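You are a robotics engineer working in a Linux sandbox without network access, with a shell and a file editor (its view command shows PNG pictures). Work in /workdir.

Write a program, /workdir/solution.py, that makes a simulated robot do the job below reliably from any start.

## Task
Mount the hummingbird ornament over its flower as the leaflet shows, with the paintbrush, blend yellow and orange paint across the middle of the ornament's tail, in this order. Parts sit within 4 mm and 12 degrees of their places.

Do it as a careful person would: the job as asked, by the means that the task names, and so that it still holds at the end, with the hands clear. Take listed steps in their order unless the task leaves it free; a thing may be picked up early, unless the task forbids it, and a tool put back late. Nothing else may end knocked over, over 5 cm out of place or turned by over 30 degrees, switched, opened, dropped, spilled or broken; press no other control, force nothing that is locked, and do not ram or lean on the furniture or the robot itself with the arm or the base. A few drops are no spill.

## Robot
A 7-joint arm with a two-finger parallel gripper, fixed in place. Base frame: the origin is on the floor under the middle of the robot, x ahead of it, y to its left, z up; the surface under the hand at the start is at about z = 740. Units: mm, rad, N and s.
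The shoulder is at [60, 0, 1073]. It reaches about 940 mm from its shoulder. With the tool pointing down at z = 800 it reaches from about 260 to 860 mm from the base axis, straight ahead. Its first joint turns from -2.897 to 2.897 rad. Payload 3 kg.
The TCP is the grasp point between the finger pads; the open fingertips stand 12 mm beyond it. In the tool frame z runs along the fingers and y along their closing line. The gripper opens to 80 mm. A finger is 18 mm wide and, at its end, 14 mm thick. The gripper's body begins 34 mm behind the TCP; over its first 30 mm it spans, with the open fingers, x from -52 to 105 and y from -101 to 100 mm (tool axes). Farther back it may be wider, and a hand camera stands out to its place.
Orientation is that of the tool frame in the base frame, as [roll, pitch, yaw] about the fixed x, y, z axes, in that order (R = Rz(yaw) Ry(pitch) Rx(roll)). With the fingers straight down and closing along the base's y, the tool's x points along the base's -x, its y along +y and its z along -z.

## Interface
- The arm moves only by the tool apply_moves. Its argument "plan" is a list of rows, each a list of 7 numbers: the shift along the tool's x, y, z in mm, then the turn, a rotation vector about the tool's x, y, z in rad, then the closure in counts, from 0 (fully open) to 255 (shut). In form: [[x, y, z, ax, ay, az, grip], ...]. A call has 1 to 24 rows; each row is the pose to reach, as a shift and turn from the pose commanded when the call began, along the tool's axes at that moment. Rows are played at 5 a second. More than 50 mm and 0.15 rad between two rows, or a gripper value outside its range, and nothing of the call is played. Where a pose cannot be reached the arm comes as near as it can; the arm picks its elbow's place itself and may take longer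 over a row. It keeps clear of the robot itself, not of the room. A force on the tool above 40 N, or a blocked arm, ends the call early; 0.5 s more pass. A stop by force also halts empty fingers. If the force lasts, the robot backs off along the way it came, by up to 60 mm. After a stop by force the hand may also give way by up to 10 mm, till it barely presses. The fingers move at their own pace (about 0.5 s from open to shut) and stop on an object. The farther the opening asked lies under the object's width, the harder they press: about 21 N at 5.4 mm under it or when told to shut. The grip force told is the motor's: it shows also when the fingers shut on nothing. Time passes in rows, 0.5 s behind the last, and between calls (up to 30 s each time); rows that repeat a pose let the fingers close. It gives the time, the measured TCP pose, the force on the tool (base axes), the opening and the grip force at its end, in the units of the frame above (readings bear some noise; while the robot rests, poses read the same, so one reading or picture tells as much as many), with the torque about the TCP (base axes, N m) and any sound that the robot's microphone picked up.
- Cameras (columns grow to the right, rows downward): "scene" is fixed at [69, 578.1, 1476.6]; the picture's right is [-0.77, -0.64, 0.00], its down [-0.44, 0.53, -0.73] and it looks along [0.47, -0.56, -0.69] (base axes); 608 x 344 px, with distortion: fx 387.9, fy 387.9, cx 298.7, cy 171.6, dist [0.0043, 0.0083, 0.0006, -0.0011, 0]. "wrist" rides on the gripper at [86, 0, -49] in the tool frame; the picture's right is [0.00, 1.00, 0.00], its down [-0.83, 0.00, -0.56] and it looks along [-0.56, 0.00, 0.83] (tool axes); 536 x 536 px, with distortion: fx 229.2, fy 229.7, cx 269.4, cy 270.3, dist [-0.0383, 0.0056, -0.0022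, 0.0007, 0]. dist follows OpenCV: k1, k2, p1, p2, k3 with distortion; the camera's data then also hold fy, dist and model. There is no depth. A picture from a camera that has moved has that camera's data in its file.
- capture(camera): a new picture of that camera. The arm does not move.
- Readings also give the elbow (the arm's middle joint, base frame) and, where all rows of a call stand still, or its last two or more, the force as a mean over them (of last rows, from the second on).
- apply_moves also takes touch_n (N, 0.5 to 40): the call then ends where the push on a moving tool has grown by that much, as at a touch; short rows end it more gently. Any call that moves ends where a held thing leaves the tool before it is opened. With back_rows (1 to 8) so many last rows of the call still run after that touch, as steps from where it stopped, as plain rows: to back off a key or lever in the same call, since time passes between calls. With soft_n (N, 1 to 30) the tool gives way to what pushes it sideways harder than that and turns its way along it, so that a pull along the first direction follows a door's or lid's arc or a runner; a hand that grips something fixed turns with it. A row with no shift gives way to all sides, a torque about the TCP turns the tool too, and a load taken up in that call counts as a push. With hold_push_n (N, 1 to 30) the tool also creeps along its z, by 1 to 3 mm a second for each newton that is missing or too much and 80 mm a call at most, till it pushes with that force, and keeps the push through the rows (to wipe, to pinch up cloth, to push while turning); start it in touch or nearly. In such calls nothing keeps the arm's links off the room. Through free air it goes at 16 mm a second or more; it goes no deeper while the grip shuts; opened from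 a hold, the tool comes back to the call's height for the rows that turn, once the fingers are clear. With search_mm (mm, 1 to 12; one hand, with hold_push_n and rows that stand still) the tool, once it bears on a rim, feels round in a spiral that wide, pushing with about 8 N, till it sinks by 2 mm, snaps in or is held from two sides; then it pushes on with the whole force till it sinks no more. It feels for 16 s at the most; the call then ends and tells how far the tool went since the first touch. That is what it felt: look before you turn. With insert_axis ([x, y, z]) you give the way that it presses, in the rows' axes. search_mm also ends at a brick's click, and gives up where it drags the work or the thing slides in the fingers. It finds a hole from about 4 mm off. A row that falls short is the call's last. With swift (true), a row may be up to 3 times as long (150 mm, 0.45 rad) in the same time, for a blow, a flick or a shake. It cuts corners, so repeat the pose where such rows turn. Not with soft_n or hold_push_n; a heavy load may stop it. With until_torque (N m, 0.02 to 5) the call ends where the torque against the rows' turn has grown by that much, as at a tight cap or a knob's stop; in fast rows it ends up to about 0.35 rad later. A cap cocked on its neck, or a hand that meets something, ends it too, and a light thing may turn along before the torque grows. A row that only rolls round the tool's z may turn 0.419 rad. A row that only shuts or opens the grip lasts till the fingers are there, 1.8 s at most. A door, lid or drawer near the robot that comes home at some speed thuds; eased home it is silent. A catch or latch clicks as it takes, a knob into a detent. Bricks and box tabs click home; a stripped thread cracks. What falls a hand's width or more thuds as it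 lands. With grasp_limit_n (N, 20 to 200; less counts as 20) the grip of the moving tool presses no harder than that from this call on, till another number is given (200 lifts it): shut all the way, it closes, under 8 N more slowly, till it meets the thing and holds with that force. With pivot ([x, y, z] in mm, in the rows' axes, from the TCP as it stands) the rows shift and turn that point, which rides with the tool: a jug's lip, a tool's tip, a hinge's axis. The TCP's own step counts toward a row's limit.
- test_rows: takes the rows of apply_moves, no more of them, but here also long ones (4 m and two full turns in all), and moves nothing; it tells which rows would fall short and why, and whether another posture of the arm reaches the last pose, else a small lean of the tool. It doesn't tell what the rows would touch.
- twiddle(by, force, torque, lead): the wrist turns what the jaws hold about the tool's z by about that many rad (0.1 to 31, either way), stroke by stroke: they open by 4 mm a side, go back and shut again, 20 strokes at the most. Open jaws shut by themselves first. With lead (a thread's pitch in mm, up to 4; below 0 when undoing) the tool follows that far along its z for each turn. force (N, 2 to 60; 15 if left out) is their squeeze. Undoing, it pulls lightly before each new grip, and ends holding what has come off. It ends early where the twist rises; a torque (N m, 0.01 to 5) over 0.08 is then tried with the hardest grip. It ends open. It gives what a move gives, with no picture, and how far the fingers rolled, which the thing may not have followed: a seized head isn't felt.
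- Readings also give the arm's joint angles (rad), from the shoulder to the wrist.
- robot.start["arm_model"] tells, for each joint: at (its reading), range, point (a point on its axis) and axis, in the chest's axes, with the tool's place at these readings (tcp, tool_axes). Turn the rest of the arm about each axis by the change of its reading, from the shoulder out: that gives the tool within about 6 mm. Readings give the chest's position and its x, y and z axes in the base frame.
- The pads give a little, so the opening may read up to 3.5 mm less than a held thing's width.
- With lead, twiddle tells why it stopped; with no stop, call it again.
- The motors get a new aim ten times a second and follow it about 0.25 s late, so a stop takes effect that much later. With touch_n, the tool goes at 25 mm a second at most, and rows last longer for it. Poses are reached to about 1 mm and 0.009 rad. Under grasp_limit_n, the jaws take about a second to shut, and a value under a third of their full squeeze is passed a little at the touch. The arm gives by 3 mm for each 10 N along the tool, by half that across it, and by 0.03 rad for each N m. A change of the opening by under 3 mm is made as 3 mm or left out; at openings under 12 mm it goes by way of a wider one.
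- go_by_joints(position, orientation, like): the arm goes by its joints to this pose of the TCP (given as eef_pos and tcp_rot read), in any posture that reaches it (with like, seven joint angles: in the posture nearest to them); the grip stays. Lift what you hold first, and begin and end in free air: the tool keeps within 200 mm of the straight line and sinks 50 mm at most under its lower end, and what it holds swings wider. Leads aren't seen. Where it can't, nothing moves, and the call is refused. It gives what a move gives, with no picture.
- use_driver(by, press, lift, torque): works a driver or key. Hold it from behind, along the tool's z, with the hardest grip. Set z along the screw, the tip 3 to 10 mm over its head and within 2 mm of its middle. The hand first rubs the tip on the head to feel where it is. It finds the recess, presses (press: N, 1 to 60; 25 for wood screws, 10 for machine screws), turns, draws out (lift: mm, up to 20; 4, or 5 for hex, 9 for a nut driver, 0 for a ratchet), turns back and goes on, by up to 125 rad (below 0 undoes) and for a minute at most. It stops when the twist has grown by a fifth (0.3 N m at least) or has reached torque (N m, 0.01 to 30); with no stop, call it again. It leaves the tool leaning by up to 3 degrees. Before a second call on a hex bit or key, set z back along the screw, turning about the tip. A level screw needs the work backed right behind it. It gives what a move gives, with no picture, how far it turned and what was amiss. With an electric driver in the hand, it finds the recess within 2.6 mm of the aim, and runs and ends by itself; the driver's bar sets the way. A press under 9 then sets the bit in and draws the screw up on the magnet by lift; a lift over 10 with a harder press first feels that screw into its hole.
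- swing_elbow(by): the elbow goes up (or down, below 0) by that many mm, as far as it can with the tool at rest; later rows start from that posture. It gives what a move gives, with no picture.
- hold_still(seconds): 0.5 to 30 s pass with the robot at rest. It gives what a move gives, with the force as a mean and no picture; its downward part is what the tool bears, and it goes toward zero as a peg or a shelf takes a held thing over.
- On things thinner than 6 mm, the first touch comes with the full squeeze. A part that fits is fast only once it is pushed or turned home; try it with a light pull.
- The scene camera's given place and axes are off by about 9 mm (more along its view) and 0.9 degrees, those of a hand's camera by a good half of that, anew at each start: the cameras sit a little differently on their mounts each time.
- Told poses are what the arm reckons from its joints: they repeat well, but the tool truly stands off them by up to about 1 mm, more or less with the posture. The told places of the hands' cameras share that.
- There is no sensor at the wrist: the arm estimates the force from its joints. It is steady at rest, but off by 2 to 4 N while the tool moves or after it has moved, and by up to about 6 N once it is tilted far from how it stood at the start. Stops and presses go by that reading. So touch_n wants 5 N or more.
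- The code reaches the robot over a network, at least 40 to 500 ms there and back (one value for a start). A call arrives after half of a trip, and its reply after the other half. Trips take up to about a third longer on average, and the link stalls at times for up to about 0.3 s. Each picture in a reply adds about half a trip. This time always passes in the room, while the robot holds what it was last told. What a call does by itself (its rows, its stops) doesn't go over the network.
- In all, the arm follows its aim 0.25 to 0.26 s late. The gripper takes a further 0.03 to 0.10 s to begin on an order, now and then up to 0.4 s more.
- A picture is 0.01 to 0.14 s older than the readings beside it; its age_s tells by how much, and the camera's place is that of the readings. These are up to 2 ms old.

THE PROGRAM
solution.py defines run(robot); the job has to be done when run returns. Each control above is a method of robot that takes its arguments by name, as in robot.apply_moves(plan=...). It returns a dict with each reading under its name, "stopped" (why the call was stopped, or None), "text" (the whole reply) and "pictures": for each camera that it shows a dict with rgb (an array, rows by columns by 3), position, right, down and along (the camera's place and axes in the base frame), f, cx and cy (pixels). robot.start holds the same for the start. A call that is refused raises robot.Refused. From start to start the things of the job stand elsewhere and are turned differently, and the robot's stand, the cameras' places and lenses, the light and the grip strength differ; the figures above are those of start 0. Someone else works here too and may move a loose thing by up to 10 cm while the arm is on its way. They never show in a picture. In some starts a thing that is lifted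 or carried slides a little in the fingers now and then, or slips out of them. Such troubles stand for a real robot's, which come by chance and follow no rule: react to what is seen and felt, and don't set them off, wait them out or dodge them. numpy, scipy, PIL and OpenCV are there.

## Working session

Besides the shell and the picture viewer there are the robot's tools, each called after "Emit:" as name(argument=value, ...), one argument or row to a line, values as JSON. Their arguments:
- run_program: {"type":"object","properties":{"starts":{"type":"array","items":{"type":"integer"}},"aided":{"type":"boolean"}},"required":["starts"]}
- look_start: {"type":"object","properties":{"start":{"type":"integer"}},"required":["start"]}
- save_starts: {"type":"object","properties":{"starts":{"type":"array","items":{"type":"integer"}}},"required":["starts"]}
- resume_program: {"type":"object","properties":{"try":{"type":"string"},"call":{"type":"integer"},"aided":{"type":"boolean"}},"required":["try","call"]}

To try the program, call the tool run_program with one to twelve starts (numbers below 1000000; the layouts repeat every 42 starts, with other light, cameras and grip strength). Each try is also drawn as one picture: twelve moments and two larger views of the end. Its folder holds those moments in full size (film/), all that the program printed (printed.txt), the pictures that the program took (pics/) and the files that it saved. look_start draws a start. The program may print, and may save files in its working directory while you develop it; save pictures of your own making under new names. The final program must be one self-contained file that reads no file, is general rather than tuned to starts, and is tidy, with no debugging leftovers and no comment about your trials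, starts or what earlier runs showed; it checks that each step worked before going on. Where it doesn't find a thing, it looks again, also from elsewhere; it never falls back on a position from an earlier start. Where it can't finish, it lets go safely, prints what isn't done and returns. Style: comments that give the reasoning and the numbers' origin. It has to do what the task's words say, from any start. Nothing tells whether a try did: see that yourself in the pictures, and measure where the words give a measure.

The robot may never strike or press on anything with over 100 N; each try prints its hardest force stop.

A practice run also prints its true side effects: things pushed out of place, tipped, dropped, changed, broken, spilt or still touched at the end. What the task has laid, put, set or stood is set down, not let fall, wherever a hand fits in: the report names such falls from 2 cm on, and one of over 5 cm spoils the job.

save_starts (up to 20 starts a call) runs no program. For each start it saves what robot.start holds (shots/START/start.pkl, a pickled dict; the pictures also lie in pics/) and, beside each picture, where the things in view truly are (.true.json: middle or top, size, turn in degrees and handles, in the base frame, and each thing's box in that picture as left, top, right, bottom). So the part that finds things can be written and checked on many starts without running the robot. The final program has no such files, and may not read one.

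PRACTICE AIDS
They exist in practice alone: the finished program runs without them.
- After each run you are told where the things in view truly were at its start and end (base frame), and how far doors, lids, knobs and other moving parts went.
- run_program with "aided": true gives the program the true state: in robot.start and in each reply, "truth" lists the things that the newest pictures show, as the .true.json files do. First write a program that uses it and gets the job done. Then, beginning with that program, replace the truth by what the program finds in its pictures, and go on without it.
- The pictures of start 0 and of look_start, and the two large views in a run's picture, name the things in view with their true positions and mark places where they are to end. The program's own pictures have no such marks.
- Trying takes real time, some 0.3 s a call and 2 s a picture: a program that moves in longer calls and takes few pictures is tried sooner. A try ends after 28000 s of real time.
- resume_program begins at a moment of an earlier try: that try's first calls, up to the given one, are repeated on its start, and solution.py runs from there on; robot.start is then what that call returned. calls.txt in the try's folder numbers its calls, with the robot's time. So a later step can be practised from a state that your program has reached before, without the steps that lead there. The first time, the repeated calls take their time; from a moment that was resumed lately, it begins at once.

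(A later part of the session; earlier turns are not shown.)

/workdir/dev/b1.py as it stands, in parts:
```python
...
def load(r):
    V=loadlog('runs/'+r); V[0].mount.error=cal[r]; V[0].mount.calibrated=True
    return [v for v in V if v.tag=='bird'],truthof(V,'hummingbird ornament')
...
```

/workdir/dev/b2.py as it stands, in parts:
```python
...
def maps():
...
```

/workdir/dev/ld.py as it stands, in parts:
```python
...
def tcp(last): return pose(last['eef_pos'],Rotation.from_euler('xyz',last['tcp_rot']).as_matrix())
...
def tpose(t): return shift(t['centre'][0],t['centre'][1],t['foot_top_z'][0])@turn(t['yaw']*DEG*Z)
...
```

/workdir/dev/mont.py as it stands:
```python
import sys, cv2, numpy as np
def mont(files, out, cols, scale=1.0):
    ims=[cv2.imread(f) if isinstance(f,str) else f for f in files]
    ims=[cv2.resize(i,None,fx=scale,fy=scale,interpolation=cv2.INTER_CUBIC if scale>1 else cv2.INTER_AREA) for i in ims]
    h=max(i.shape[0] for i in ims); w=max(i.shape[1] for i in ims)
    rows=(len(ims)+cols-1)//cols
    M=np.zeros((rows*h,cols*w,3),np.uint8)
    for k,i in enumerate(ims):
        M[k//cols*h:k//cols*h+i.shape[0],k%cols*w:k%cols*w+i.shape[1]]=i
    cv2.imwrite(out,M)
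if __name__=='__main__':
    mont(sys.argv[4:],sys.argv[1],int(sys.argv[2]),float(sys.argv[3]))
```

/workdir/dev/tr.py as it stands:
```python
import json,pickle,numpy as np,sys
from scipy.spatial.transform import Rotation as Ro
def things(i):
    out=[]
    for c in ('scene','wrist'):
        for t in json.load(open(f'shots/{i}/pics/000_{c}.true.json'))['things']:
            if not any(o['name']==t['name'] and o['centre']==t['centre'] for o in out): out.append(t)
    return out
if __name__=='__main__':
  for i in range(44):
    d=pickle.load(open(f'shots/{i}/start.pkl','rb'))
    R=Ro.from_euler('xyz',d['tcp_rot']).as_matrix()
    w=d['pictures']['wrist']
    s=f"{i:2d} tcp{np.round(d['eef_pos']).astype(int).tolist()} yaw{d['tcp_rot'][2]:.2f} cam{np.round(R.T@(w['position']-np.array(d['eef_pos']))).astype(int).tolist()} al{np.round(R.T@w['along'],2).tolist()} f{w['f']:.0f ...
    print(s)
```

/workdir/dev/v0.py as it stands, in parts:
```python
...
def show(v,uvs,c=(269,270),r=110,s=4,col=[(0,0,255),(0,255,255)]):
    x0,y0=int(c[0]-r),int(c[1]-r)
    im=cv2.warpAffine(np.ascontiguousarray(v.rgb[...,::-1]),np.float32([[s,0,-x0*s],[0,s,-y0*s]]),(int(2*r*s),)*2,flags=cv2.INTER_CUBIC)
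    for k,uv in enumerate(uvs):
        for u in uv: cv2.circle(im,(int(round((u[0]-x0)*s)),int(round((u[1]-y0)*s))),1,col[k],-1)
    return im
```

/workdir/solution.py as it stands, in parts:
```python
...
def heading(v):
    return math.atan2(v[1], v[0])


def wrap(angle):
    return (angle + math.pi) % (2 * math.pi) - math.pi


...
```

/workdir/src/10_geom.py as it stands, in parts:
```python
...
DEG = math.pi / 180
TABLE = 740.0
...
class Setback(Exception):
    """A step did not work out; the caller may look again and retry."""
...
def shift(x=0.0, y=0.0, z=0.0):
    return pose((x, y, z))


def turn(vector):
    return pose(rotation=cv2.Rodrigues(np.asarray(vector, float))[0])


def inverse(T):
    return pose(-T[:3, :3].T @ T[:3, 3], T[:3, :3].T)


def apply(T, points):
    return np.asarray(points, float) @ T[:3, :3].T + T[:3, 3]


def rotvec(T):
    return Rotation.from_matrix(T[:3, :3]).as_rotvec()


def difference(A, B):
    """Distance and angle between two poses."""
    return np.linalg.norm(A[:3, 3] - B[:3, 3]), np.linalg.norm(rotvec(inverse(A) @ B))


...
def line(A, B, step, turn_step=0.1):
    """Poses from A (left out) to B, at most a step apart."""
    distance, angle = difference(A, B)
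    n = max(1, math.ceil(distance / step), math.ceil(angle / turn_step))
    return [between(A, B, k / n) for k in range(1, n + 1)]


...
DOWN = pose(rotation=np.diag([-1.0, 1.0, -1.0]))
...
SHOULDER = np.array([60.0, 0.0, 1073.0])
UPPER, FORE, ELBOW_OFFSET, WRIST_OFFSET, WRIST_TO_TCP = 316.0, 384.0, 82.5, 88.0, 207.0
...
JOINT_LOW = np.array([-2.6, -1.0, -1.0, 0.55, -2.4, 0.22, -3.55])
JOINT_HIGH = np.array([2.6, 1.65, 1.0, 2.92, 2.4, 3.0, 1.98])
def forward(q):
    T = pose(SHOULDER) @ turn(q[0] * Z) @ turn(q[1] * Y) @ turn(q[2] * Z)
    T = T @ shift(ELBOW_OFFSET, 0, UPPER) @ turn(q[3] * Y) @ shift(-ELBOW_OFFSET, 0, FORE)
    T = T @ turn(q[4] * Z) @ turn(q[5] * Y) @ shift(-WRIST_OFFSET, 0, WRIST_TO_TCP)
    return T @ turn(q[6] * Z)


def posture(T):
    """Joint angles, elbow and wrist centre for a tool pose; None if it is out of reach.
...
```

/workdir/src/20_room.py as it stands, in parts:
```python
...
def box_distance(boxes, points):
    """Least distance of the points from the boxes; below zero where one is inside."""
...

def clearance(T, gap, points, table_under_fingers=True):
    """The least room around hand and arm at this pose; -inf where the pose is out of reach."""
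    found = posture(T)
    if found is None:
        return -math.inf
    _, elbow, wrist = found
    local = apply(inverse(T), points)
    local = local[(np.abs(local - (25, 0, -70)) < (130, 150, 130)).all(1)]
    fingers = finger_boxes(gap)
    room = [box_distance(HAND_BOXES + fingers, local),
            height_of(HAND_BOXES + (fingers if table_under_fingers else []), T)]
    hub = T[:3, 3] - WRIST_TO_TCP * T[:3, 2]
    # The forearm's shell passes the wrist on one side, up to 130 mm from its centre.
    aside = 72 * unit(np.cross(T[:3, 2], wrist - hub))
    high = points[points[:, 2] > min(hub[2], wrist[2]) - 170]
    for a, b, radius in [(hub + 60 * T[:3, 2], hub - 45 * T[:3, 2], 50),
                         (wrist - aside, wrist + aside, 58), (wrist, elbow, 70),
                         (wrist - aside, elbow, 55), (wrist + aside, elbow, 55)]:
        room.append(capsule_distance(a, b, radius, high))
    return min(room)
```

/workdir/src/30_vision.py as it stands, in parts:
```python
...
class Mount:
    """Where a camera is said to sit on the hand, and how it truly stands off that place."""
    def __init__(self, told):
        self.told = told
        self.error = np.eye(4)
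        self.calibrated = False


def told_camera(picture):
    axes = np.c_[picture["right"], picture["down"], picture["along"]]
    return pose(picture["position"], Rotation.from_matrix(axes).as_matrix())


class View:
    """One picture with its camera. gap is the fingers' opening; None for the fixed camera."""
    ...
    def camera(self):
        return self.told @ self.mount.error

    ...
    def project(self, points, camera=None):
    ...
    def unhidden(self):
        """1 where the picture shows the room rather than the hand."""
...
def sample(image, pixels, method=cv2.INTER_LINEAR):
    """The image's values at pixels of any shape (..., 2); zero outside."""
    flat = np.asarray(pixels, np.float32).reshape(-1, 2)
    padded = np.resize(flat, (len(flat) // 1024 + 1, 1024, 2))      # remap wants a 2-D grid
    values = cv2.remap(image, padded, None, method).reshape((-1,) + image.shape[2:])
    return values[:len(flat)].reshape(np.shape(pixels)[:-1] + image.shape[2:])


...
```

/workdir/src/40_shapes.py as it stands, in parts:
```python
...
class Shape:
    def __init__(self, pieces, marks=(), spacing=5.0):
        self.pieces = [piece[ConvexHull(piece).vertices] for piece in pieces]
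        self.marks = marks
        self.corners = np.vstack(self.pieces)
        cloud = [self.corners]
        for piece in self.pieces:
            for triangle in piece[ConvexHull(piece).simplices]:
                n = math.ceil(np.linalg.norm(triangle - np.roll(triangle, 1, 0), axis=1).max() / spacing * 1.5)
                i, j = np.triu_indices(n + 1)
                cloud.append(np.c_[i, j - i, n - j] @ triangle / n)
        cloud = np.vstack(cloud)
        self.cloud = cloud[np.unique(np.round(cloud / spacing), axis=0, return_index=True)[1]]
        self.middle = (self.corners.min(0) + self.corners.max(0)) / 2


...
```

View /workdir/dev/a.png

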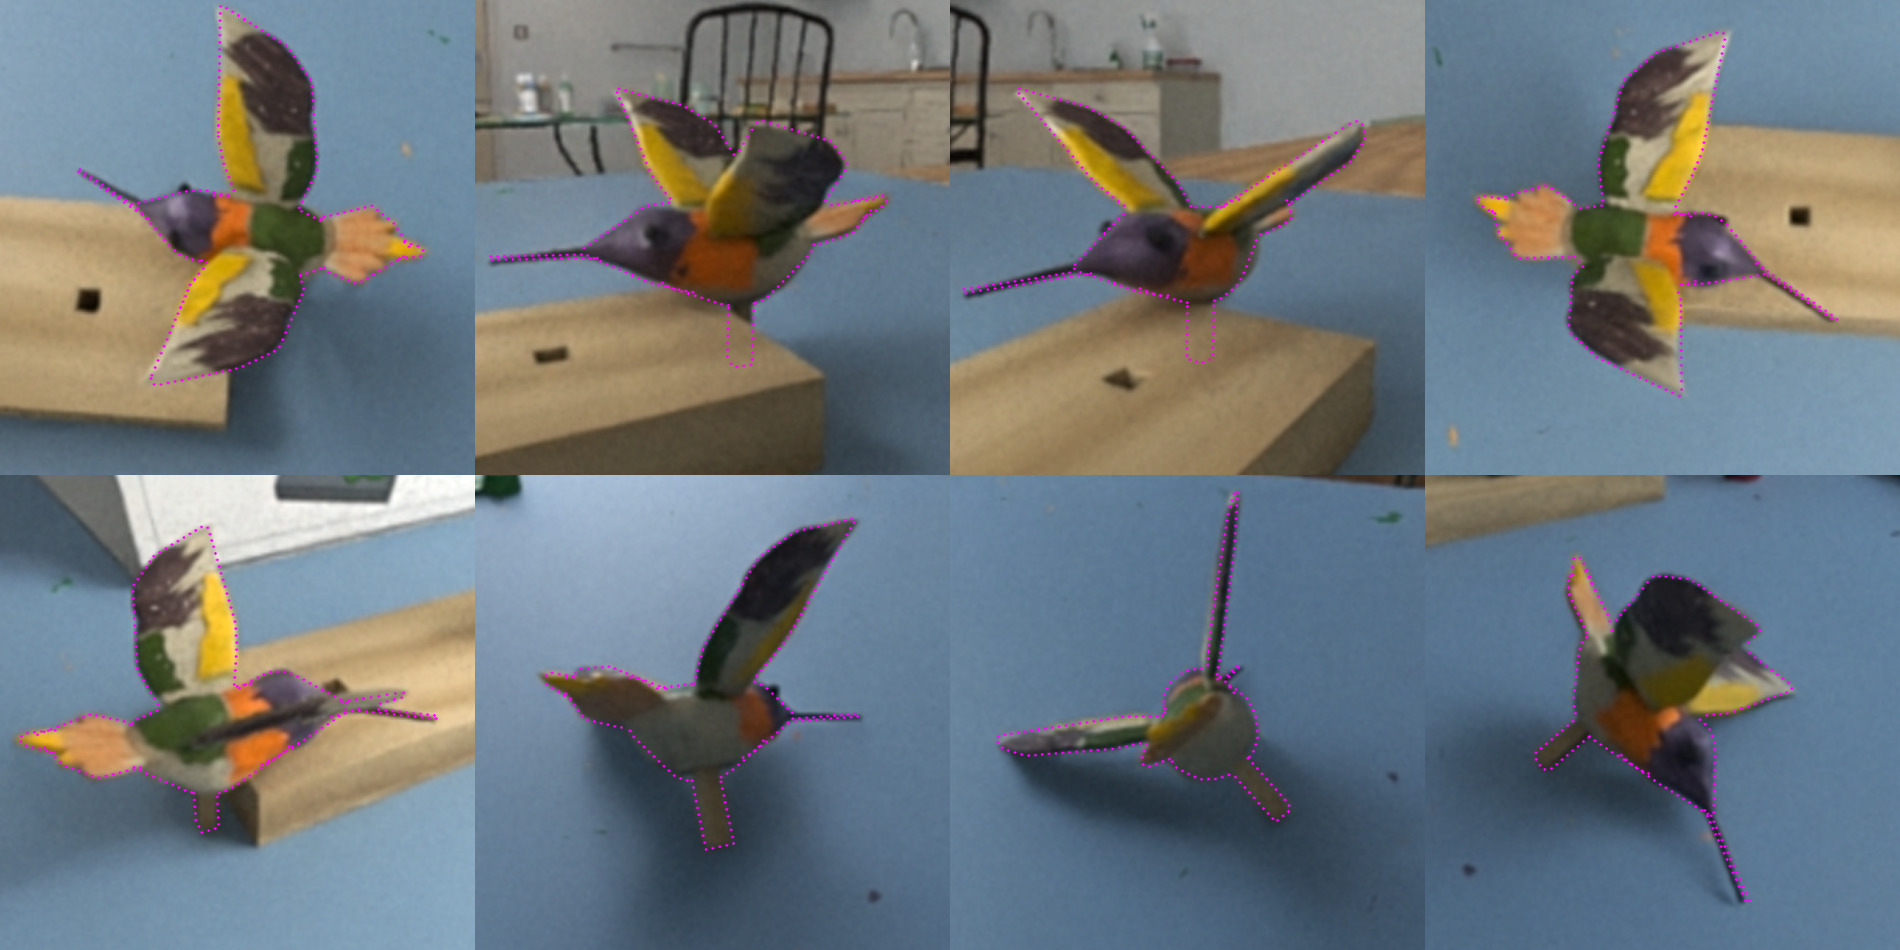

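```bash
cd /workdir; cat > dev/col.py <<'E'
exec(open('/workdir/dev/ld.py').read())
from tr import things
import matplotlib; matplotlib.use('Agg')
E
python3 dev/col.py 2>&1 | tail -1; cat > dev/col.py <<'E'
exec(open('/workdir/dev/ld.py').read())
from tr import things
rows={}
for i in range(44):
    d=pickle.load(open(f'shots/{i}/start.pkl','rb'))
    for cam in('scene','wrist'):
        pic=d['pictures'][cam]; v=View(pic,Mount(inverse(tcp(d))@told_camera(pic)),80 if cam=='wrist' else None)
        l=np.log(v.image+6); ab=np.dstack([l[...,0]-l[...,1],l[...,2]-l[...,1],l[...,1]])
        blue=(ab[...,1]-ab[...,0]>0.3)&(v.unhidden()>0); tab=np.median(ab[blue],0); rows.setdefault('table',[]).append(tab)
        if cam=='scene': continue
        for t in things(i):
            P={'slate plinth':(55,20,20),'paint dish':(0,0,3),'drying block':(-20,0,18),'brush rest':(0,0,6),'clay flower':(0,0,28),'clay leaf':(8,0,4)}.get(t['name'])
            if P is None: continue
            uv=v.project(apply(tpose(t),np.add(P,[(a,b,0) for a in range(-9,10,3) for b in range(-9,10,3)])))
            if sample(v.unhidden(),uv).min()>0.9: rows.setdefault(t['name'],[]).append(np.median(sample(ab,uv),0)-tab)
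for k,r in rows.items(): print(k,len(r),*np.percentile(r,[0,10,50,90,100],axis=0).T,sep='\n   ')
E
python3 dev/col.py
```

```text
ModuleNotFoundError: No module named 'matplotlib'
table
   88
   [-0.29 -0.25 -0.22 -0.18 -0.15]
   [0.1  0.13 0.15 0.19 0.33]
   [4.56 4.67 4.83 5.07 5.17]
slate plinth
   34
   [0.13 0.13 0.14 0.15 0.16]
   [-0.08 -0.07 -0.06 -0.05 -0.04]
   [-0.5  -0.36 -0.26 -0.07  0.1 ]
clay leaf
   67
   [-0.49 -0.45 -0.38 -0.27 -0.11]
   [-1.01 -0.96 -0.86 -0.59 -0.21]
   [-0.5  -0.3  -0.14 -0.02  0.06]
paint dish
   26
   [-0.06  0.15  0.16  0.18  0.33]
   [-0.29 -0.19 -0.17 -0.16  0.16]
   [-0.41 -0.18 -0.05  0.07  0.19]
brush rest
   23
   [0.35 0.37 0.38 0.4  0.41]
   [-0.5  -0.49 -0.47 -0.42 -0.41]
   [-0.16 -0.11  0.02  0.16  0.2 ]
clay flower
   33
   [0.76 1.   1.25 1.34 1.43]
   [-0.41 -0.33 -0.19 -0.14 -0.12]
   [-1.32 -1.17 -0.99 -0.66 -0.31]
drying block
   16
   [0.36 0.36 0.37 0.39 0.4 ]
   [-0.48 -0.47 -0.46 -0.44 -0.43]
   [-0.17 -0.08  0.03  0.1   0.13]
```

```bash
cd /workdir; python3 - <<'E'
import re
p='src/20_room.py'; s=open(p).read()
s=s.replace('''def clearance(T, gap, points, table_under_fingers=True):
    """The least room around hand and arm at this pose; -inf where the pose is out of reach."""
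    found = posture(T)''','''def clearance(T, gap, points, load=None, table_under_fingers=True):
    """The least room around hand, arm and load; -inf where the pose is out of reach.

    load is the held thing's (shape, pose in the tool frame)."""
    found = posture(T)''')
s=s.replace('''    hub = T[:3, 3] - WRIST_TO_TCP * T[:3, 2]
    # The forearm's''','''    if load is not None:
        shape, grip = load
        room += [box_distance(shape.boxes, apply(inverse(grip), local)),
                 apply(T @ grip, shape.corners)[:, 2].min() - TABLE]
    hub = T[:3, 3] - WRIST_TO_TCP * T[:3, 2]
    # The forearm's''')
s=s.replace("local = local[(np.abs(local - (25, 0, -70)) < (130, 150, 130)).all(1)]","local = local[(np.abs(local - (25, 0, -30)) < (140, 150, 170)).all(1)]")
s+='''

def joint_path(start, goal):
    """Tool poses along the straight way between two postures, a row's length apart."""
    poses, last = [], forward(start)
    for share in np.linspace(0, 1, 2 + int(40 * np.abs(goal - start).max())):
        T = forward(start + share * (goal - start))
        distance, angle = difference(last, T)
        if distance > 24 or angle > 0.09:
            poses.append(T)
            last = T
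    return poses + [forward(goal)]


def find_route(start, start_joints, goal, room):
    """Poses that lead from start to goal with room(pose) to spare all the way; None if none do.

    The way is up, across and down, as low as it may be. Where that is blocked, as by the
    leaflet, it goes by a pose drawn in towards the robot."""
    def ramp(T, height):
        top = shift(z=max(0.0, height - T[2, 3])) @ T
        poses = line(T, top, 20) if top[2, 3] > T[2, 3] else []
        least = min(room(T), 12) - 2.5
        return (top, poses) if room(top) >= 18 and all(room(P) >= least for P in poses) else (None, [])

    if posture(start) is None:
        # Just outside the limits kept here: rise first, then start from the posture as it is.
        start_top = shift(z=40) @ start
        first = posture(start_top)
        lead = line(start, start_top, 20)
        if first is not None:
            rest = find_route(start_top, first[0], goal, room)
            return None if rest is None else lead + rest
        inner = np.clip(start_joints * (1, 1, 0, 1, 1, 1, 1) + np.eye(7)[0] * start_joints[2],
                        JOINT_LOW + 0.1, JOINT_HIGH - 0.1)
        rest = find_route(shift(z=40) @ forward(inner), inner, goal, room)
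        return None if rest is None else lead + line(start_top, shift(z=40) @ forward(inner), 20) + rest
    for drawn_in in (False, True):
        for height in (0, 830, 870, 910, 950, 1000, 1060):
            (a, up), (b, down) = ramp(start, height), ramp(goal, height)
            if a is None or b is None:
                continue
            stops = [posture(a)[0], posture(b)[0]]
            if drawn_in:
                stops[1:1] = [np.array([q[0], 0, 0, 2.0, 0, 1.14, q[6]]) for q in stops]
            across = [T for p, q in zip(stops, stops[1:]) for T in joint_path(p, q)]
            if all(room(T) >= 18 for T in across):
                return up + across + down[-2::-1] + ([goal] if down else [])
    return None
'''
open(p,'w').write(s)
p='src/40_shapes.py'; s=open(p).read()
s=s.replace("        self.corners = np.vstack(self.pieces)\n","        self.corners = np.vstack(self.pieces)\n        self.boxes = np.array([(piece.min(0), piece.max(0)) for piece in self.pieces])\n")
open(p,'w').write(s)
E
cat > src/60_arm.py <<'E'


# ---------------------------------------------------------------------------------------------
# The arm
# ---------------------------------------------------------------------------------------------

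class Arm:
    """Moves are given as poses in the base frame and sent as rows from the measured pose."""

    def __init__(self, robot):
        self.robot = robot
        self.reading = robot.start
        self.closure = 0
        self.mount_samples = []
        self.mount = Mount(inverse(self.pose) @ told_camera(robot.start["pictures"]["wrist"]))

    @property
    def pose(self):
        return pose(self.reading["eef_pos"], Rotation.from_euler("xyz", self.reading["tcp_rot"]).as_matrix())

    @property
    def joints(self):
        return np.array(self.reading["joint angles"], float)

    @property
    def gap(self):
        return float(self.reading["finger_gap"])

    @property
    def force(self):
        return np.array(self.reading["contact_force"], float)

    def play(self, poses, origin=None, **options):
        """Plays the poses, one a row. False if a touch, a force or the arm's reach ended it.

        origin is the present pose where a picture has told it better than the readings do."""
        for first in range(0, len(poses), 24):
            here = inverse(self.pose if origin is None else origin if first == 0 else poses[first - 1])
            rows = [[*map(float, (here @ T)[:3, 3]), *map(float, rotvec(here @ T)), self.closure]
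                    for T in poses[first:first + 24]]
            self.reading = self.robot.apply_moves(plan=rows, **options)
            if self.reading["stopped"] or "out of reach" in self.reading["text"]:
                return False
        return True

    def slide(self, goal, step=20.0, origin=None, **options):
        return self.play(line(self.pose if origin is None else origin, goal, step), origin, **options)

    def set_gap(self, gap, **options):
        self.closure = int(round(255 * (1 - min(max(gap, 0), 80) / 80)))
        self.play([self.pose], **options)

    def go(self, goal, room):
        route = find_route(self.pose, self.joints, goal, room)
        if route is None:
            raise Setback("no free way for the arm")
        if not self.play(route):
            raise Setback("the arm was stopped on its way")
        self.keep_elbow_up(room)

    def keep_elbow_up(self, room):
        """The arm's own choice of elbow drifts; bring it back to the posture planned with."""
        found = posture(self.pose)
        if found is not None and np.linalg.norm(found[1] - self.reading["elbow"]) > 70 and room(self.pose) > 15:
            try:
                self.reading = self.robot.go_by_joints(
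                    position=self.reading["eef_pos"], orientation=self.reading["tcp_rot"],
                    like=found[0].tolist())
            except self.robot.Refused:
                pass

    def look(self):
        picture = self.robot.capture(camera="wrist")["pictures"]["wrist"]
        if not self.mount.calibrated:
            # eef_pos is noisy by some tenths of a mm, so the told mount is averaged.
            self.mount_samples.append(inverse(self.pose) @ told_camera(picture))
            samples = np.array(self.mount_samples)
            self.mount.told = pose(samples[:, :3, 3].mean(0),
                                   Rotation.from_matrix(samples[:, :3, :3]).mean().as_matrix())
        return View(picture, self.mount, self.gap)

    def aimed_at(self, target, distance, azimuth, tilt):
        """The tool pose whose camera sees the target along a line tilted towards the azimuth."""
        T = turn(azimuth * Z) @ turn((math.acos(self.mount.told[2, 2]) - tilt) * Y) @ DOWN
        T[:3, 3] = np.asarray(target) - apply(T @ self.mount.told, (0, 0, distance))
        return T

    def effort(self, T):
        """A cost for going to a pose: joint travel, and nearness to the ends of the ranges."""
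        q = posture(T)[0]
        return 0.15 * np.abs(q - self.joints).max() + strain(q)


def strain(q):
    """Grows from zero as a posture nears a joint's end, the stretched elbow or a straight wrist."""
    margin = np.minimum(q - JOINT_LOW, JOINT_HIGH - q)
    return float(np.sum(np.maximum(0, 1 - margin / 0.35) ** 2) + 0.2 * max(0.0, abs(q[4]) - 0.8))
E
cat > src/50_colour.py <<'E'


# ---------------------------------------------------------------------------------------------
# Colours. A colour is (log red/green, log blue/green) less the same for the blue table top in
# that picture, which takes out exposure and colour cast. The class limits were read off
# pictures of the things.
# ---------------------------------------------------------------------------------------------

def chroma(view):
    """Per pixel: redness, blueness and log brightness, each relative to the table's."""
    if "chroma" not in view.maps:
        red, green, blue = np.moveaxis(np.log(view.image + 6), 2, 0)
        colour = np.dstack([red - green, blue - green, green])
        table = (blue - red > 0.25) & (blue - red < 0.8) & (view.unhidden() > 0)
        if table.sum() > 2000:
            # The slate is faintly blue too; the table is the bluer of the two.
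            table &= blue - red > np.percentile((blue - red)[table], 85) - 0.14
            reference = np.median(colour[table], axis=0)
        else:
            reference = (-0.22, 0.15, np.median(green))
        view.maps["chroma"] = (colour - reference).astype(np.float32)
    return np.moveaxis(view.maps["chroma"], 2, 0)


def above(value, limit, softness=0.06):
    return np.clip((value - limit) / (2 * softness) + 0.5, 0, 1)


def near(a, b, centre, radius):
    return above(radius, np.hypot(a - centre[0], b - centre[1]), 0.3 * radius)


COLOURS = {
    "table": lambda a, b, v: near(a, 0.7 * b, (-0.01, 0), 0.09),
    "slate": lambda a, b, v: near(a, b, (0.145, -0.06), 0.075),
    "dish": lambda a, b, v: near(a, b, (0.16, -0.17), 0.09),
    "paper": lambda a, b, v: near(a, b, (0.24, -0.2), 0.11) * above(v, 0.0, 0.15),
    "pine": lambda a, b, v: near(a, b, (0.38, -0.5), 0.2),
    "oak": lambda a, b, v: near(a, b, (0.58, -0.48), 0.22),
    "green": lambda a, b, v: above(-b, 0.35, 0.12) * above(0.08, a),
    "red": lambda a, b, v: above(a, 0.55, 0.15) * above(b, -0.55, 0.1),
    "blue": lambda a, b, v: above(b, 0.17) * above(0.0, a),
    "yellow": lambda a, b, v: above(-b, 0.85, 0.15) * above(a, 0.2) * above(0.62, a),
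    "orange": lambda a, b, v: above(-b, 0.6, 0.1) * above(a, 0.66),
    "thing": lambda a, b, v: above(np.hypot(a, 0.8 * b), 0.13, 0.05),
}


def colour_map(view, name):
    """How well each pixel fits a colour class, from 0 to 1."""
    if name not in view.maps:
        view.maps[name] = COLOURS[name](*chroma(view)).astype(np.float32)
    return view.maps[name]


def survey_targets(scene):
    """Places to look at so that the table within reach is covered: (point, azimuth, tilt)."""
    targets = []
    for radius, tilt in [(440, 10 * DEG), (760, 25 * DEG)]:
        azimuths = np.arange(-140, 141) * DEG
        ring = np.c_[np.cos(azimuths), np.sin(azimuths), 0 * azimuths]
        seen = [sample(colour_map(scene, "table"), scene.project(SHOULDER * X + TABLE * Z + r * ring))
                for r in (radius - 40, radius, radius + 40)]
        over_table = azimuths[np.mean(seen, axis=0) > 0.5]
        if len(over_table) < 15:
            continue
        # Keep 170 mm inside the table's sides, where a wall may stand.
        low, high = np.percentile(over_table, (2, 98)) + np.array([170, -170]) / radius
        row = np.linspace(low, high, 1 + math.ceil((high - low) * radius / 400)) if high > low else [(low + high) / 2]
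        targets += [((SHOULDER[0] + radius * math.cos(a), radius * math.sin(a), TABLE), a, tilt)
                    for a in (row[::-1] if targets else row)]
    return targets
E
cat > dev/s1.py <<'E'
exec(open('/workdir/dev/ld.py').read())
from tr import things
for i in range(44):
    d=pickle.load(open(f'shots/{i}/start.pkl','rb')); sc=View(d['pictures']['scene'],Mount(np.eye(4)))
    az=[round(math.degrees(math.atan2(t['centre'][1],t['centre'][0]-60))) for t in things(i)]
    print(i,[round(t[1]/DEG) for t in survey_targets(sc)],min(az),max(az),end=' || ' if i%2==0 else '\n')
E
python3 dev/s1.py
```

```text
0 [-40, -4, 31, 35, 14, -7, -28] -29 44 || 1 [18, 47, 76, 69, 45, 21] 17 68
2 [-40, 5, 51, 42, 15, -12, -39, -66] -14 44 || 3 [] -29 43
4 [-35, 1, 36, 42, 15, -11, -37] -21 47 || 5 [-18, 15, 47, 42, 20, -1, -23] -23 38
6 [-16, 32, 28, 6, -17, -39] -22 41 || 7 [-43, -4, 34, 42, 18, -7, -31] -22 49
8 [-28, 1, 30, 28, -2, -31] -27 39 || 9 [-6, 28, 26, 6, -15, -35] -30 34
10 [-25, 10, 44, 38, 16, -5, -27] -24 56 || 11 [70, 90, 95, 71, 47] 47 92
12 [-37, -1, 36, 38, 18, -3, -23] -18 48 || 13 [-23, 26, 24, -3, -29] -13 35
14 [-37, 6, 49, 48, 20, -9, -38, -66] -14 45 || 15 [-36, 7, 50, 39, 10, -19] -19 54
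16 [-38, -6, 27, 32, 2, -27] -22 38 || 17 [-13, 14, 40, 33, 6, -22] -24 27
18 [-22, 6, 34, 32, 5, -22] -23 41 || 19 [-24, 12, 49, 34, 12, -9, -31] -24 44
20 [-30, 4, 39, 40, 19, -2, -23] -27 46 || 21 [-18, 33, 34, 13, -9, -30] -23 44
22 [-43, 1, 45, 35, 11, -14, -38] -42 38 || 23 [-8, 19, 45, 46, 25, 3, -18] -12 41
24 [67, 93, 90, 69, 48] 44 85 || 25 [-36, -1, 35, 37, 8, -21] -29 45
26 [-21, 14, 48, 42, 22, 2, -18] -32 45 || 27 [-35, 0, 35, 42, 20, -3, -25] -21 42
28 [-29, 6, 41, 37, 14, -9, -32] -31 44 || 29 [5, 43, 58, 36, 13, -9] -5 53
30 [20, 41, 54, 28, 2] -6 46 || 31 [-23, 10, 20, -5, -31] -23 27
32 [11, 39, 60, 39, 17, -4] -7 46 || 33 [-32, 20, 28, 7, -14, -35] -25 33
34 [21, 47, 64, 34, 4] 6 52 || 35 [-49, -6, 36, 36, 11, -14, -39] -33 39
36 [-50, -1, 48, 36, 12, -11, -35] -29 43 || 37 [-34, 3, 40, 35, 23] -20 39
38 [17, 45, 72, 75, 51, 26, 2] 17 70 || 39 [61, 88, 115, 103, 77, 51] 49 96
40 [-30, 1, 33, 42, 19, -4, -27] -21 43 || 41 [-41, -11, 20, 28, -1, -31] -26 29
42 [-17, 16, 49, 44, 15, -14] -21 44 || 43 [16, 47, 78, 69, 45, 20] 17 68
```

```bash
cd /workdir; python3 - <<'E'
p='src/50_colour.py'; s=open(p).read()
a=s.index('def chroma(view):'); b=s.index('def above(')
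s=s[:a]+'''def chroma(view):
    """Per pixel: redness, blueness and log brightness, each relative to the table's."""
    if "chroma" not in view.maps:
        red, green, blue = np.moveaxis(np.log(np.maximum(view.image, 0) + 6), 2, 0)
        colour = np.dstack([red - green, blue - green, green])
        if view.mount.table_colour is None:
            # The first picture looks straight at the table, which fills most of its middle.
            view.mount.table_colour = np.median(colour[100:320, 130:400], axis=(0, 1))
        reference = view.mount.table_colour
        table = (np.linalg.norm((colour - reference)[..., :2], axis=2) < 0.08) & (view.unhidden() > 0)
        if table.sum() > 5000:
            reference = np.median(colour[table], axis=0)
        view.maps["chroma"] = (colour - reference).astype(np.float32)
    return np.moveaxis(view.maps["chroma"], 2, 0)


'''+s[b:]
s=s[:s.index('def survey_targets')]+'''def seen_as(views, name, points):
    """The mean fit to a colour class at these points, and the weight of the views behind it."""
    total = weight = 0
    for view in views:
        pixels = view.project(points)
        # Near views are sharper, and count more.
        w = sample(view.unhidden(), pixels) * (400 / np.linalg.norm(points - view.camera[:3, 3], axis=-1)) ** 4
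        total, weight = total + w * sample(colour_map(view, name), pixels), weight + w
    return total / (weight + 1e-3), weight


def survey_targets(views):
    """Places for overview pictures, (point, azimuth, tilt), over table that the views show.

    There has to be table to either side of the hand too, as a wall may stand at its edge."""
    patch = np.array([(r, t, 0) for r in range(-150, 51, 20) for t in range(-30, 31, 20)])
    targets = []
    for radius, tilt, step in [(450, 10 * DEG, 30), (760, 25 * DEG, 20)]:
        for azimuth in np.arange(-120, 121, step) * DEG:
            place = shift(SHOULDER[0], 0, TABLE) @ turn(azimuth * Z) @ shift(radius)
            sides = [seen_as(views, "table", apply(place, patch + (0, t, 0)))[0].mean() for t in (-130, 130)]
            if min(sides) > 0.25:
                targets.append((place[:3, 3], azimuth, tilt))
    return targets
'''
open(p,'w').write(s)
p='src/30_vision.py'; s=open(p).read()
s=s.replace("        self.calibrated = False\n","        self.calibrated = False\n        self.table_colour = None\n")
open(p,'w').write(s)
E
cat > dev/logger.py <<'E'

import pickle
LOG=[]; TAG=['']
_look=Arm.look
def _logged(self):
    cap=self.robot.capture; got=[]
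    class R:
        def __getattr__(s,k): return getattr(rob,k)
        def capture(s,**kw): r=cap(**kw); got.append(r); return r
    rob=self.robot; self.robot=R(); v=_look(self); self.robot=rob
    LOG.append(dict(tag=TAG[0],pic=got[0]['pictures']['wrist'],last={k:x for k,x in self.reading.items() if k!='pictures'},truth=got[0].get('truth')))
    return v
Arm.look=_logged
def boxpts(t,step=8):
    s=np.array(t['size'])
    if t['name']=='leaflet':
        P=np.array([[u,-96.5+135*v,-132+265*v] for u in np.linspace(-210,210,30) for v in np.linspace(0,1,25)])
    elif 'bird' in t['name']:
        P=np.array([[60*math.cos(a),60*math.sin(a),z-t['centre'][2]] for a in np.arange(0,6.3,0.3) for z in (750,775,800)]+[[0,0,822-t['centre'][2]]])
    else:
        P=np.array(np.meshgrid(*[np.linspace(-k/2,k/2,int(k/step)+2) for k in s])).reshape(3,-1).T
    return apply(shift(*t['centre'])@turn(t['yaw']*DEG*Z),P)
E
cat > dev/e5.py <<'E'
def run(robot):
    try: collect(robot)
    finally: pickle.dump(LOG,open('log.pkl','wb'))
def collect(robot):
    arm=Arm(robot); none=np.zeros((0,3)); room=lambda T: clearance(T,80,none)
    p=arm.pose[:3,3]; az=heading(p-SHOULDER); TAG[0]='survey'
    arm.go(arm.aimed_at((SHOULDER[0]+470*math.cos(az),470*math.sin(az),TABLE),480,az,10*DEG),room)
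    views=[arm.look()]; done=[]
    while True:
        todo=[t for t in survey_targets(views) if not any(np.allclose(t[0],d) for d in done)]
        if not todo: break
        t=min(todo,key=lambda t:np.linalg.norm(t[0]-arm.pose[:3,3])); done.append(t[0])
        arm.go(arm.aimed_at(t[0],420,t[1],t[2]),room); views.append(arm.look())
    tr={(t['name'],round(t['centre'][0]/30),round(t['centre'][1]/30)):t for l in [robot.start]+LOG for t in l['truth']}
    P=np.vstack([boxpts(t) for t in tr.values()]); room=lambda T: clearance(T,80,P); T={t['name']:t for t in tr.values()}
    print(len(views),len(tr))
    def view(tag,c,d,azs,tilt):
        out=heading(np.array(c)-SHOULDER); C=[]
        for a in range(-180,180,15):
            for t in (0,15,30,45,60,75):
                for dd in (0,40,90):
                    V=arm.aimed_at(c,d+dd,out+a*DEG,t*DEG)
                    if posture(V) is not None: C.append((abs(wrap((a-azs)*DEG))+abs(t-tilt)/40+dd/80+strain(posture(V)[0]),V))
        C.sort(key=lambda c:c[0])
        for _,V in C:
            if room(V)>20:
                try: arm.go(V,room)
                except Setback as e: print(tag,e); continue
                TAG[0]=tag; arm.look(); return
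    c=np.add(T['slate plinth']['centre'],[0,0,10])
    for d,a,t in [(150,-90,15),(140,0,0),(150,0,45),(150,90,15),(150,150,15)]: view('plinth',c,d,a,t)
    for n,tag,dz in(('clay leaf','leaf',0),('clay flower','flower',5),('hummingbird ornament','bird',10),('oak post','post',20),('paintbrush','brush',0),('paint dish','dish',0)):
        c=np.add(T[n]['centre'],[0,0,dz])
        for d,a,t in ([(170,0,0),(160,70,45),(160,-70,45)] if tag=='bird' else [(150,0,0),(140,0,45)] if tag!='dish' else [(170,0,15)]): view(tag,c,d,a,t)
    print(np.round(arm.joints,2))
E
cat src/[1-8]*.py dev/logger.py dev/e5.py > solution.py
```

```text
(no output)
```

Emit:
run_program(
  starts=[3,13,24],
  aided=true,
)

```text
start 3: the program ran to its end; ended at 109 s after 59 calls; force stops 0; side effects: none; picture: runs/009_start3/film.png
truly, at the start (base frame, mm): slate plinth middle [601.0, 53.0, 750.0], turned 98.0 degrees; oak post middle [640.0, 245.0, 789.0], turned -90.0 degrees; flower stem middle [640.0, 195.0, 778.0], turned -90.0 degrees; clay leaf middle [711.0, 202.0, 746.0], turned 91.0 degrees; clay leaf middle [506.0, 54.0, 746.0], turned -91.0 degrees; clay flower middle [355.0, 278.0, 755.0], turned 169.0 degrees; hummingbird ornament middle [531.0, 230.0, 758.0], turned -5.0 degrees; paintbrush middle [599.0, -223.0, 745.0], turned -1.0 degrees; brush rest middle [570.0, -280.0, 750.0], turned 0.0 degrees; paint dish middle [599.0, -122.0, 745.0], turned -4.0 degrees
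truly, at the end (base frame, mm): slate plinth middle [601.0, 53.0, 750.0], turned 98.0 degrees; oak post middle [640.0, 245.0, 789.0], turned -90.0 degrees; flower stem middle [640.0, 195.0, 778.0], turned -90.0 degrees; clay leaf middle [711.0, 202.0, 746.0], turned 91.0 degrees; clay leaf middle [506.0, 54.0, 746.0], turned -91.0 degrees; clay flower middle [355.0, 278.0, 755.0], turned 169.0 degrees; hummingbird ornament middle [531.0, 230.0, 758.0], turned -5.0 degrees; paintbrush middle [599.0, -223.0, 745.0], turned -1.0 degrees; paint dish middle [599.0, -122.0, 745.0], turned -4.0 degrees; brush rest middle [570.0, -280.0, 750.0], turned 0.0 degrees; leaflet middle [856.0, 15.0, 873.0], turned -86.0 degrees; drying block middle [640.0, 270.0, 749.0], turned -90.0 degrees
10 12
[-0.29  0.59  0.08  1.83 -0.04  1.07  0.03]

start 13: the program ran to its end; ended at 72 s after 51 calls; force stops 0; side effects: none; picture: runs/009_start13/film.png
truly, at the start (base frame, mm): slate plinth middle [496.0, 158.0, 750.0], turned 52.0 degrees; oak post middle [716.0, 258.0, 789.0], turned -100.0 degrees; flower stem middle [707.0, 209.0, 778.0], turned -100.0 degrees; clay leaf middle [527.0, 325.0, 746.0], turned 68.0 degrees; clay leaf middle [634.0, 40.0, 746.0], turned 9.0 degrees; clay flower middle [767.0, 65.0, 755.0], turned -55.0 degrees; hummingbird ornament middle [876.0, 385.0, 758.0], turned 27.0 degrees; paintbrush middle [542.0, -115.0, 745.0], turned -79.0 degrees; paint dish middle [707.0, -82.0, 745.0], turned -16.0 degrees; drying block middle [720.0, 283.0, 749.0], turned -100.0 degrees
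truly, at the end (base frame, mm): slate plinth middle [496.0, 158.0, 750.0], turned 52.0 degrees; oak post middle [716.0, 258.0, 789.0], turned -100.0 degrees; flower stem middle [707.0, 209.0, 778.0], turned -100.0 degrees; clay leaf middle [527.0, 325.0, 746.0], turned 68.0 degrees; clay leaf middle [634.0, 40.0, 746.0], turned 9.0 degrees; clay flower middle [767.0, 65.0, 755.0], turned -55.0 degrees; hummingbird ornament middle [876.0, 385.0, 758.0], turned 27.0 degrees; paintbrush middle [542.0, -115.0, 745.0], turned -79.0 degrees; paint dish middle [707.0, -82.0, 745.0], turned -16.0 degrees; brush rest middle [670.0, -230.0, 750.0], turned 0.0 degrees; leaflet middle [941.0, 54.0, 873.0], turned -89.0 degrees; drying block middle [720.0, 283.0, 749.0], turned -100.0 degrees
8 12
[ 0.03  0.9  -0.22  1.3   0.17  1.31 -0.08]

start 24: the program ran to its end; ended at 70 s after 48 calls; force stops 0; side effects: none; picture: runs/009_start24/film.png
truly, at the start (base frame, mm): slate plinth middle [409.0, 685.0, 750.0], turned 90.0 degrees; oak post middle [236.0, 735.0, 789.0], turned 11.0 degrees; flower stem middle [286.0, 744.0, 778.0], turned 11.0 degrees; clay leaf middle [151.0, 558.0, 746.0], turned -89.0 degrees; clay leaf middle [276.0, 519.0, 746.0], turned -11.0 degrees; clay flower middle [367.0, 513.0, 755.0], turned -161.0 degrees; hummingbird ornament middle [126.0, 760.0, 763.0], turned -160.0 degrees; paintbrush middle [607.0, 523.0, 751.0], turned 107.0 degrees; drying block middle [212.0, 731.0, 749.0], turned 11.0 degrees
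truly, at the end (base frame, mm): slate plinth middle [409.0, 685.0, 750.0], turned 90.0 degrees; clay leaf middle [151.0, 558.0, 746.0], turned -89.0 degrees; clay leaf middle [276.0, 519.0, 746.0], turned -11.0 degrees; clay flower middle [367.0, 513.0, 755.0], turned -161.0 degrees; paintbrush middle [607.0, 523.0, 751.0], turned 107.0 degrees; paint dish middle [612.0, 559.0, 745.0], turned 123.0 degrees; brush rest middle [780.0, 670.0, 750.0], turned 90.0 degrees; leaflet middle [487.0, 958.0, 873.0], turned 5.0 degrees; drying block middle [212.0, 731.0, 749.0], turned 11.0 degrees
6 10
[ 0.8   1.18 -0.01  0.76  0.01  1.27  0.  ]
```

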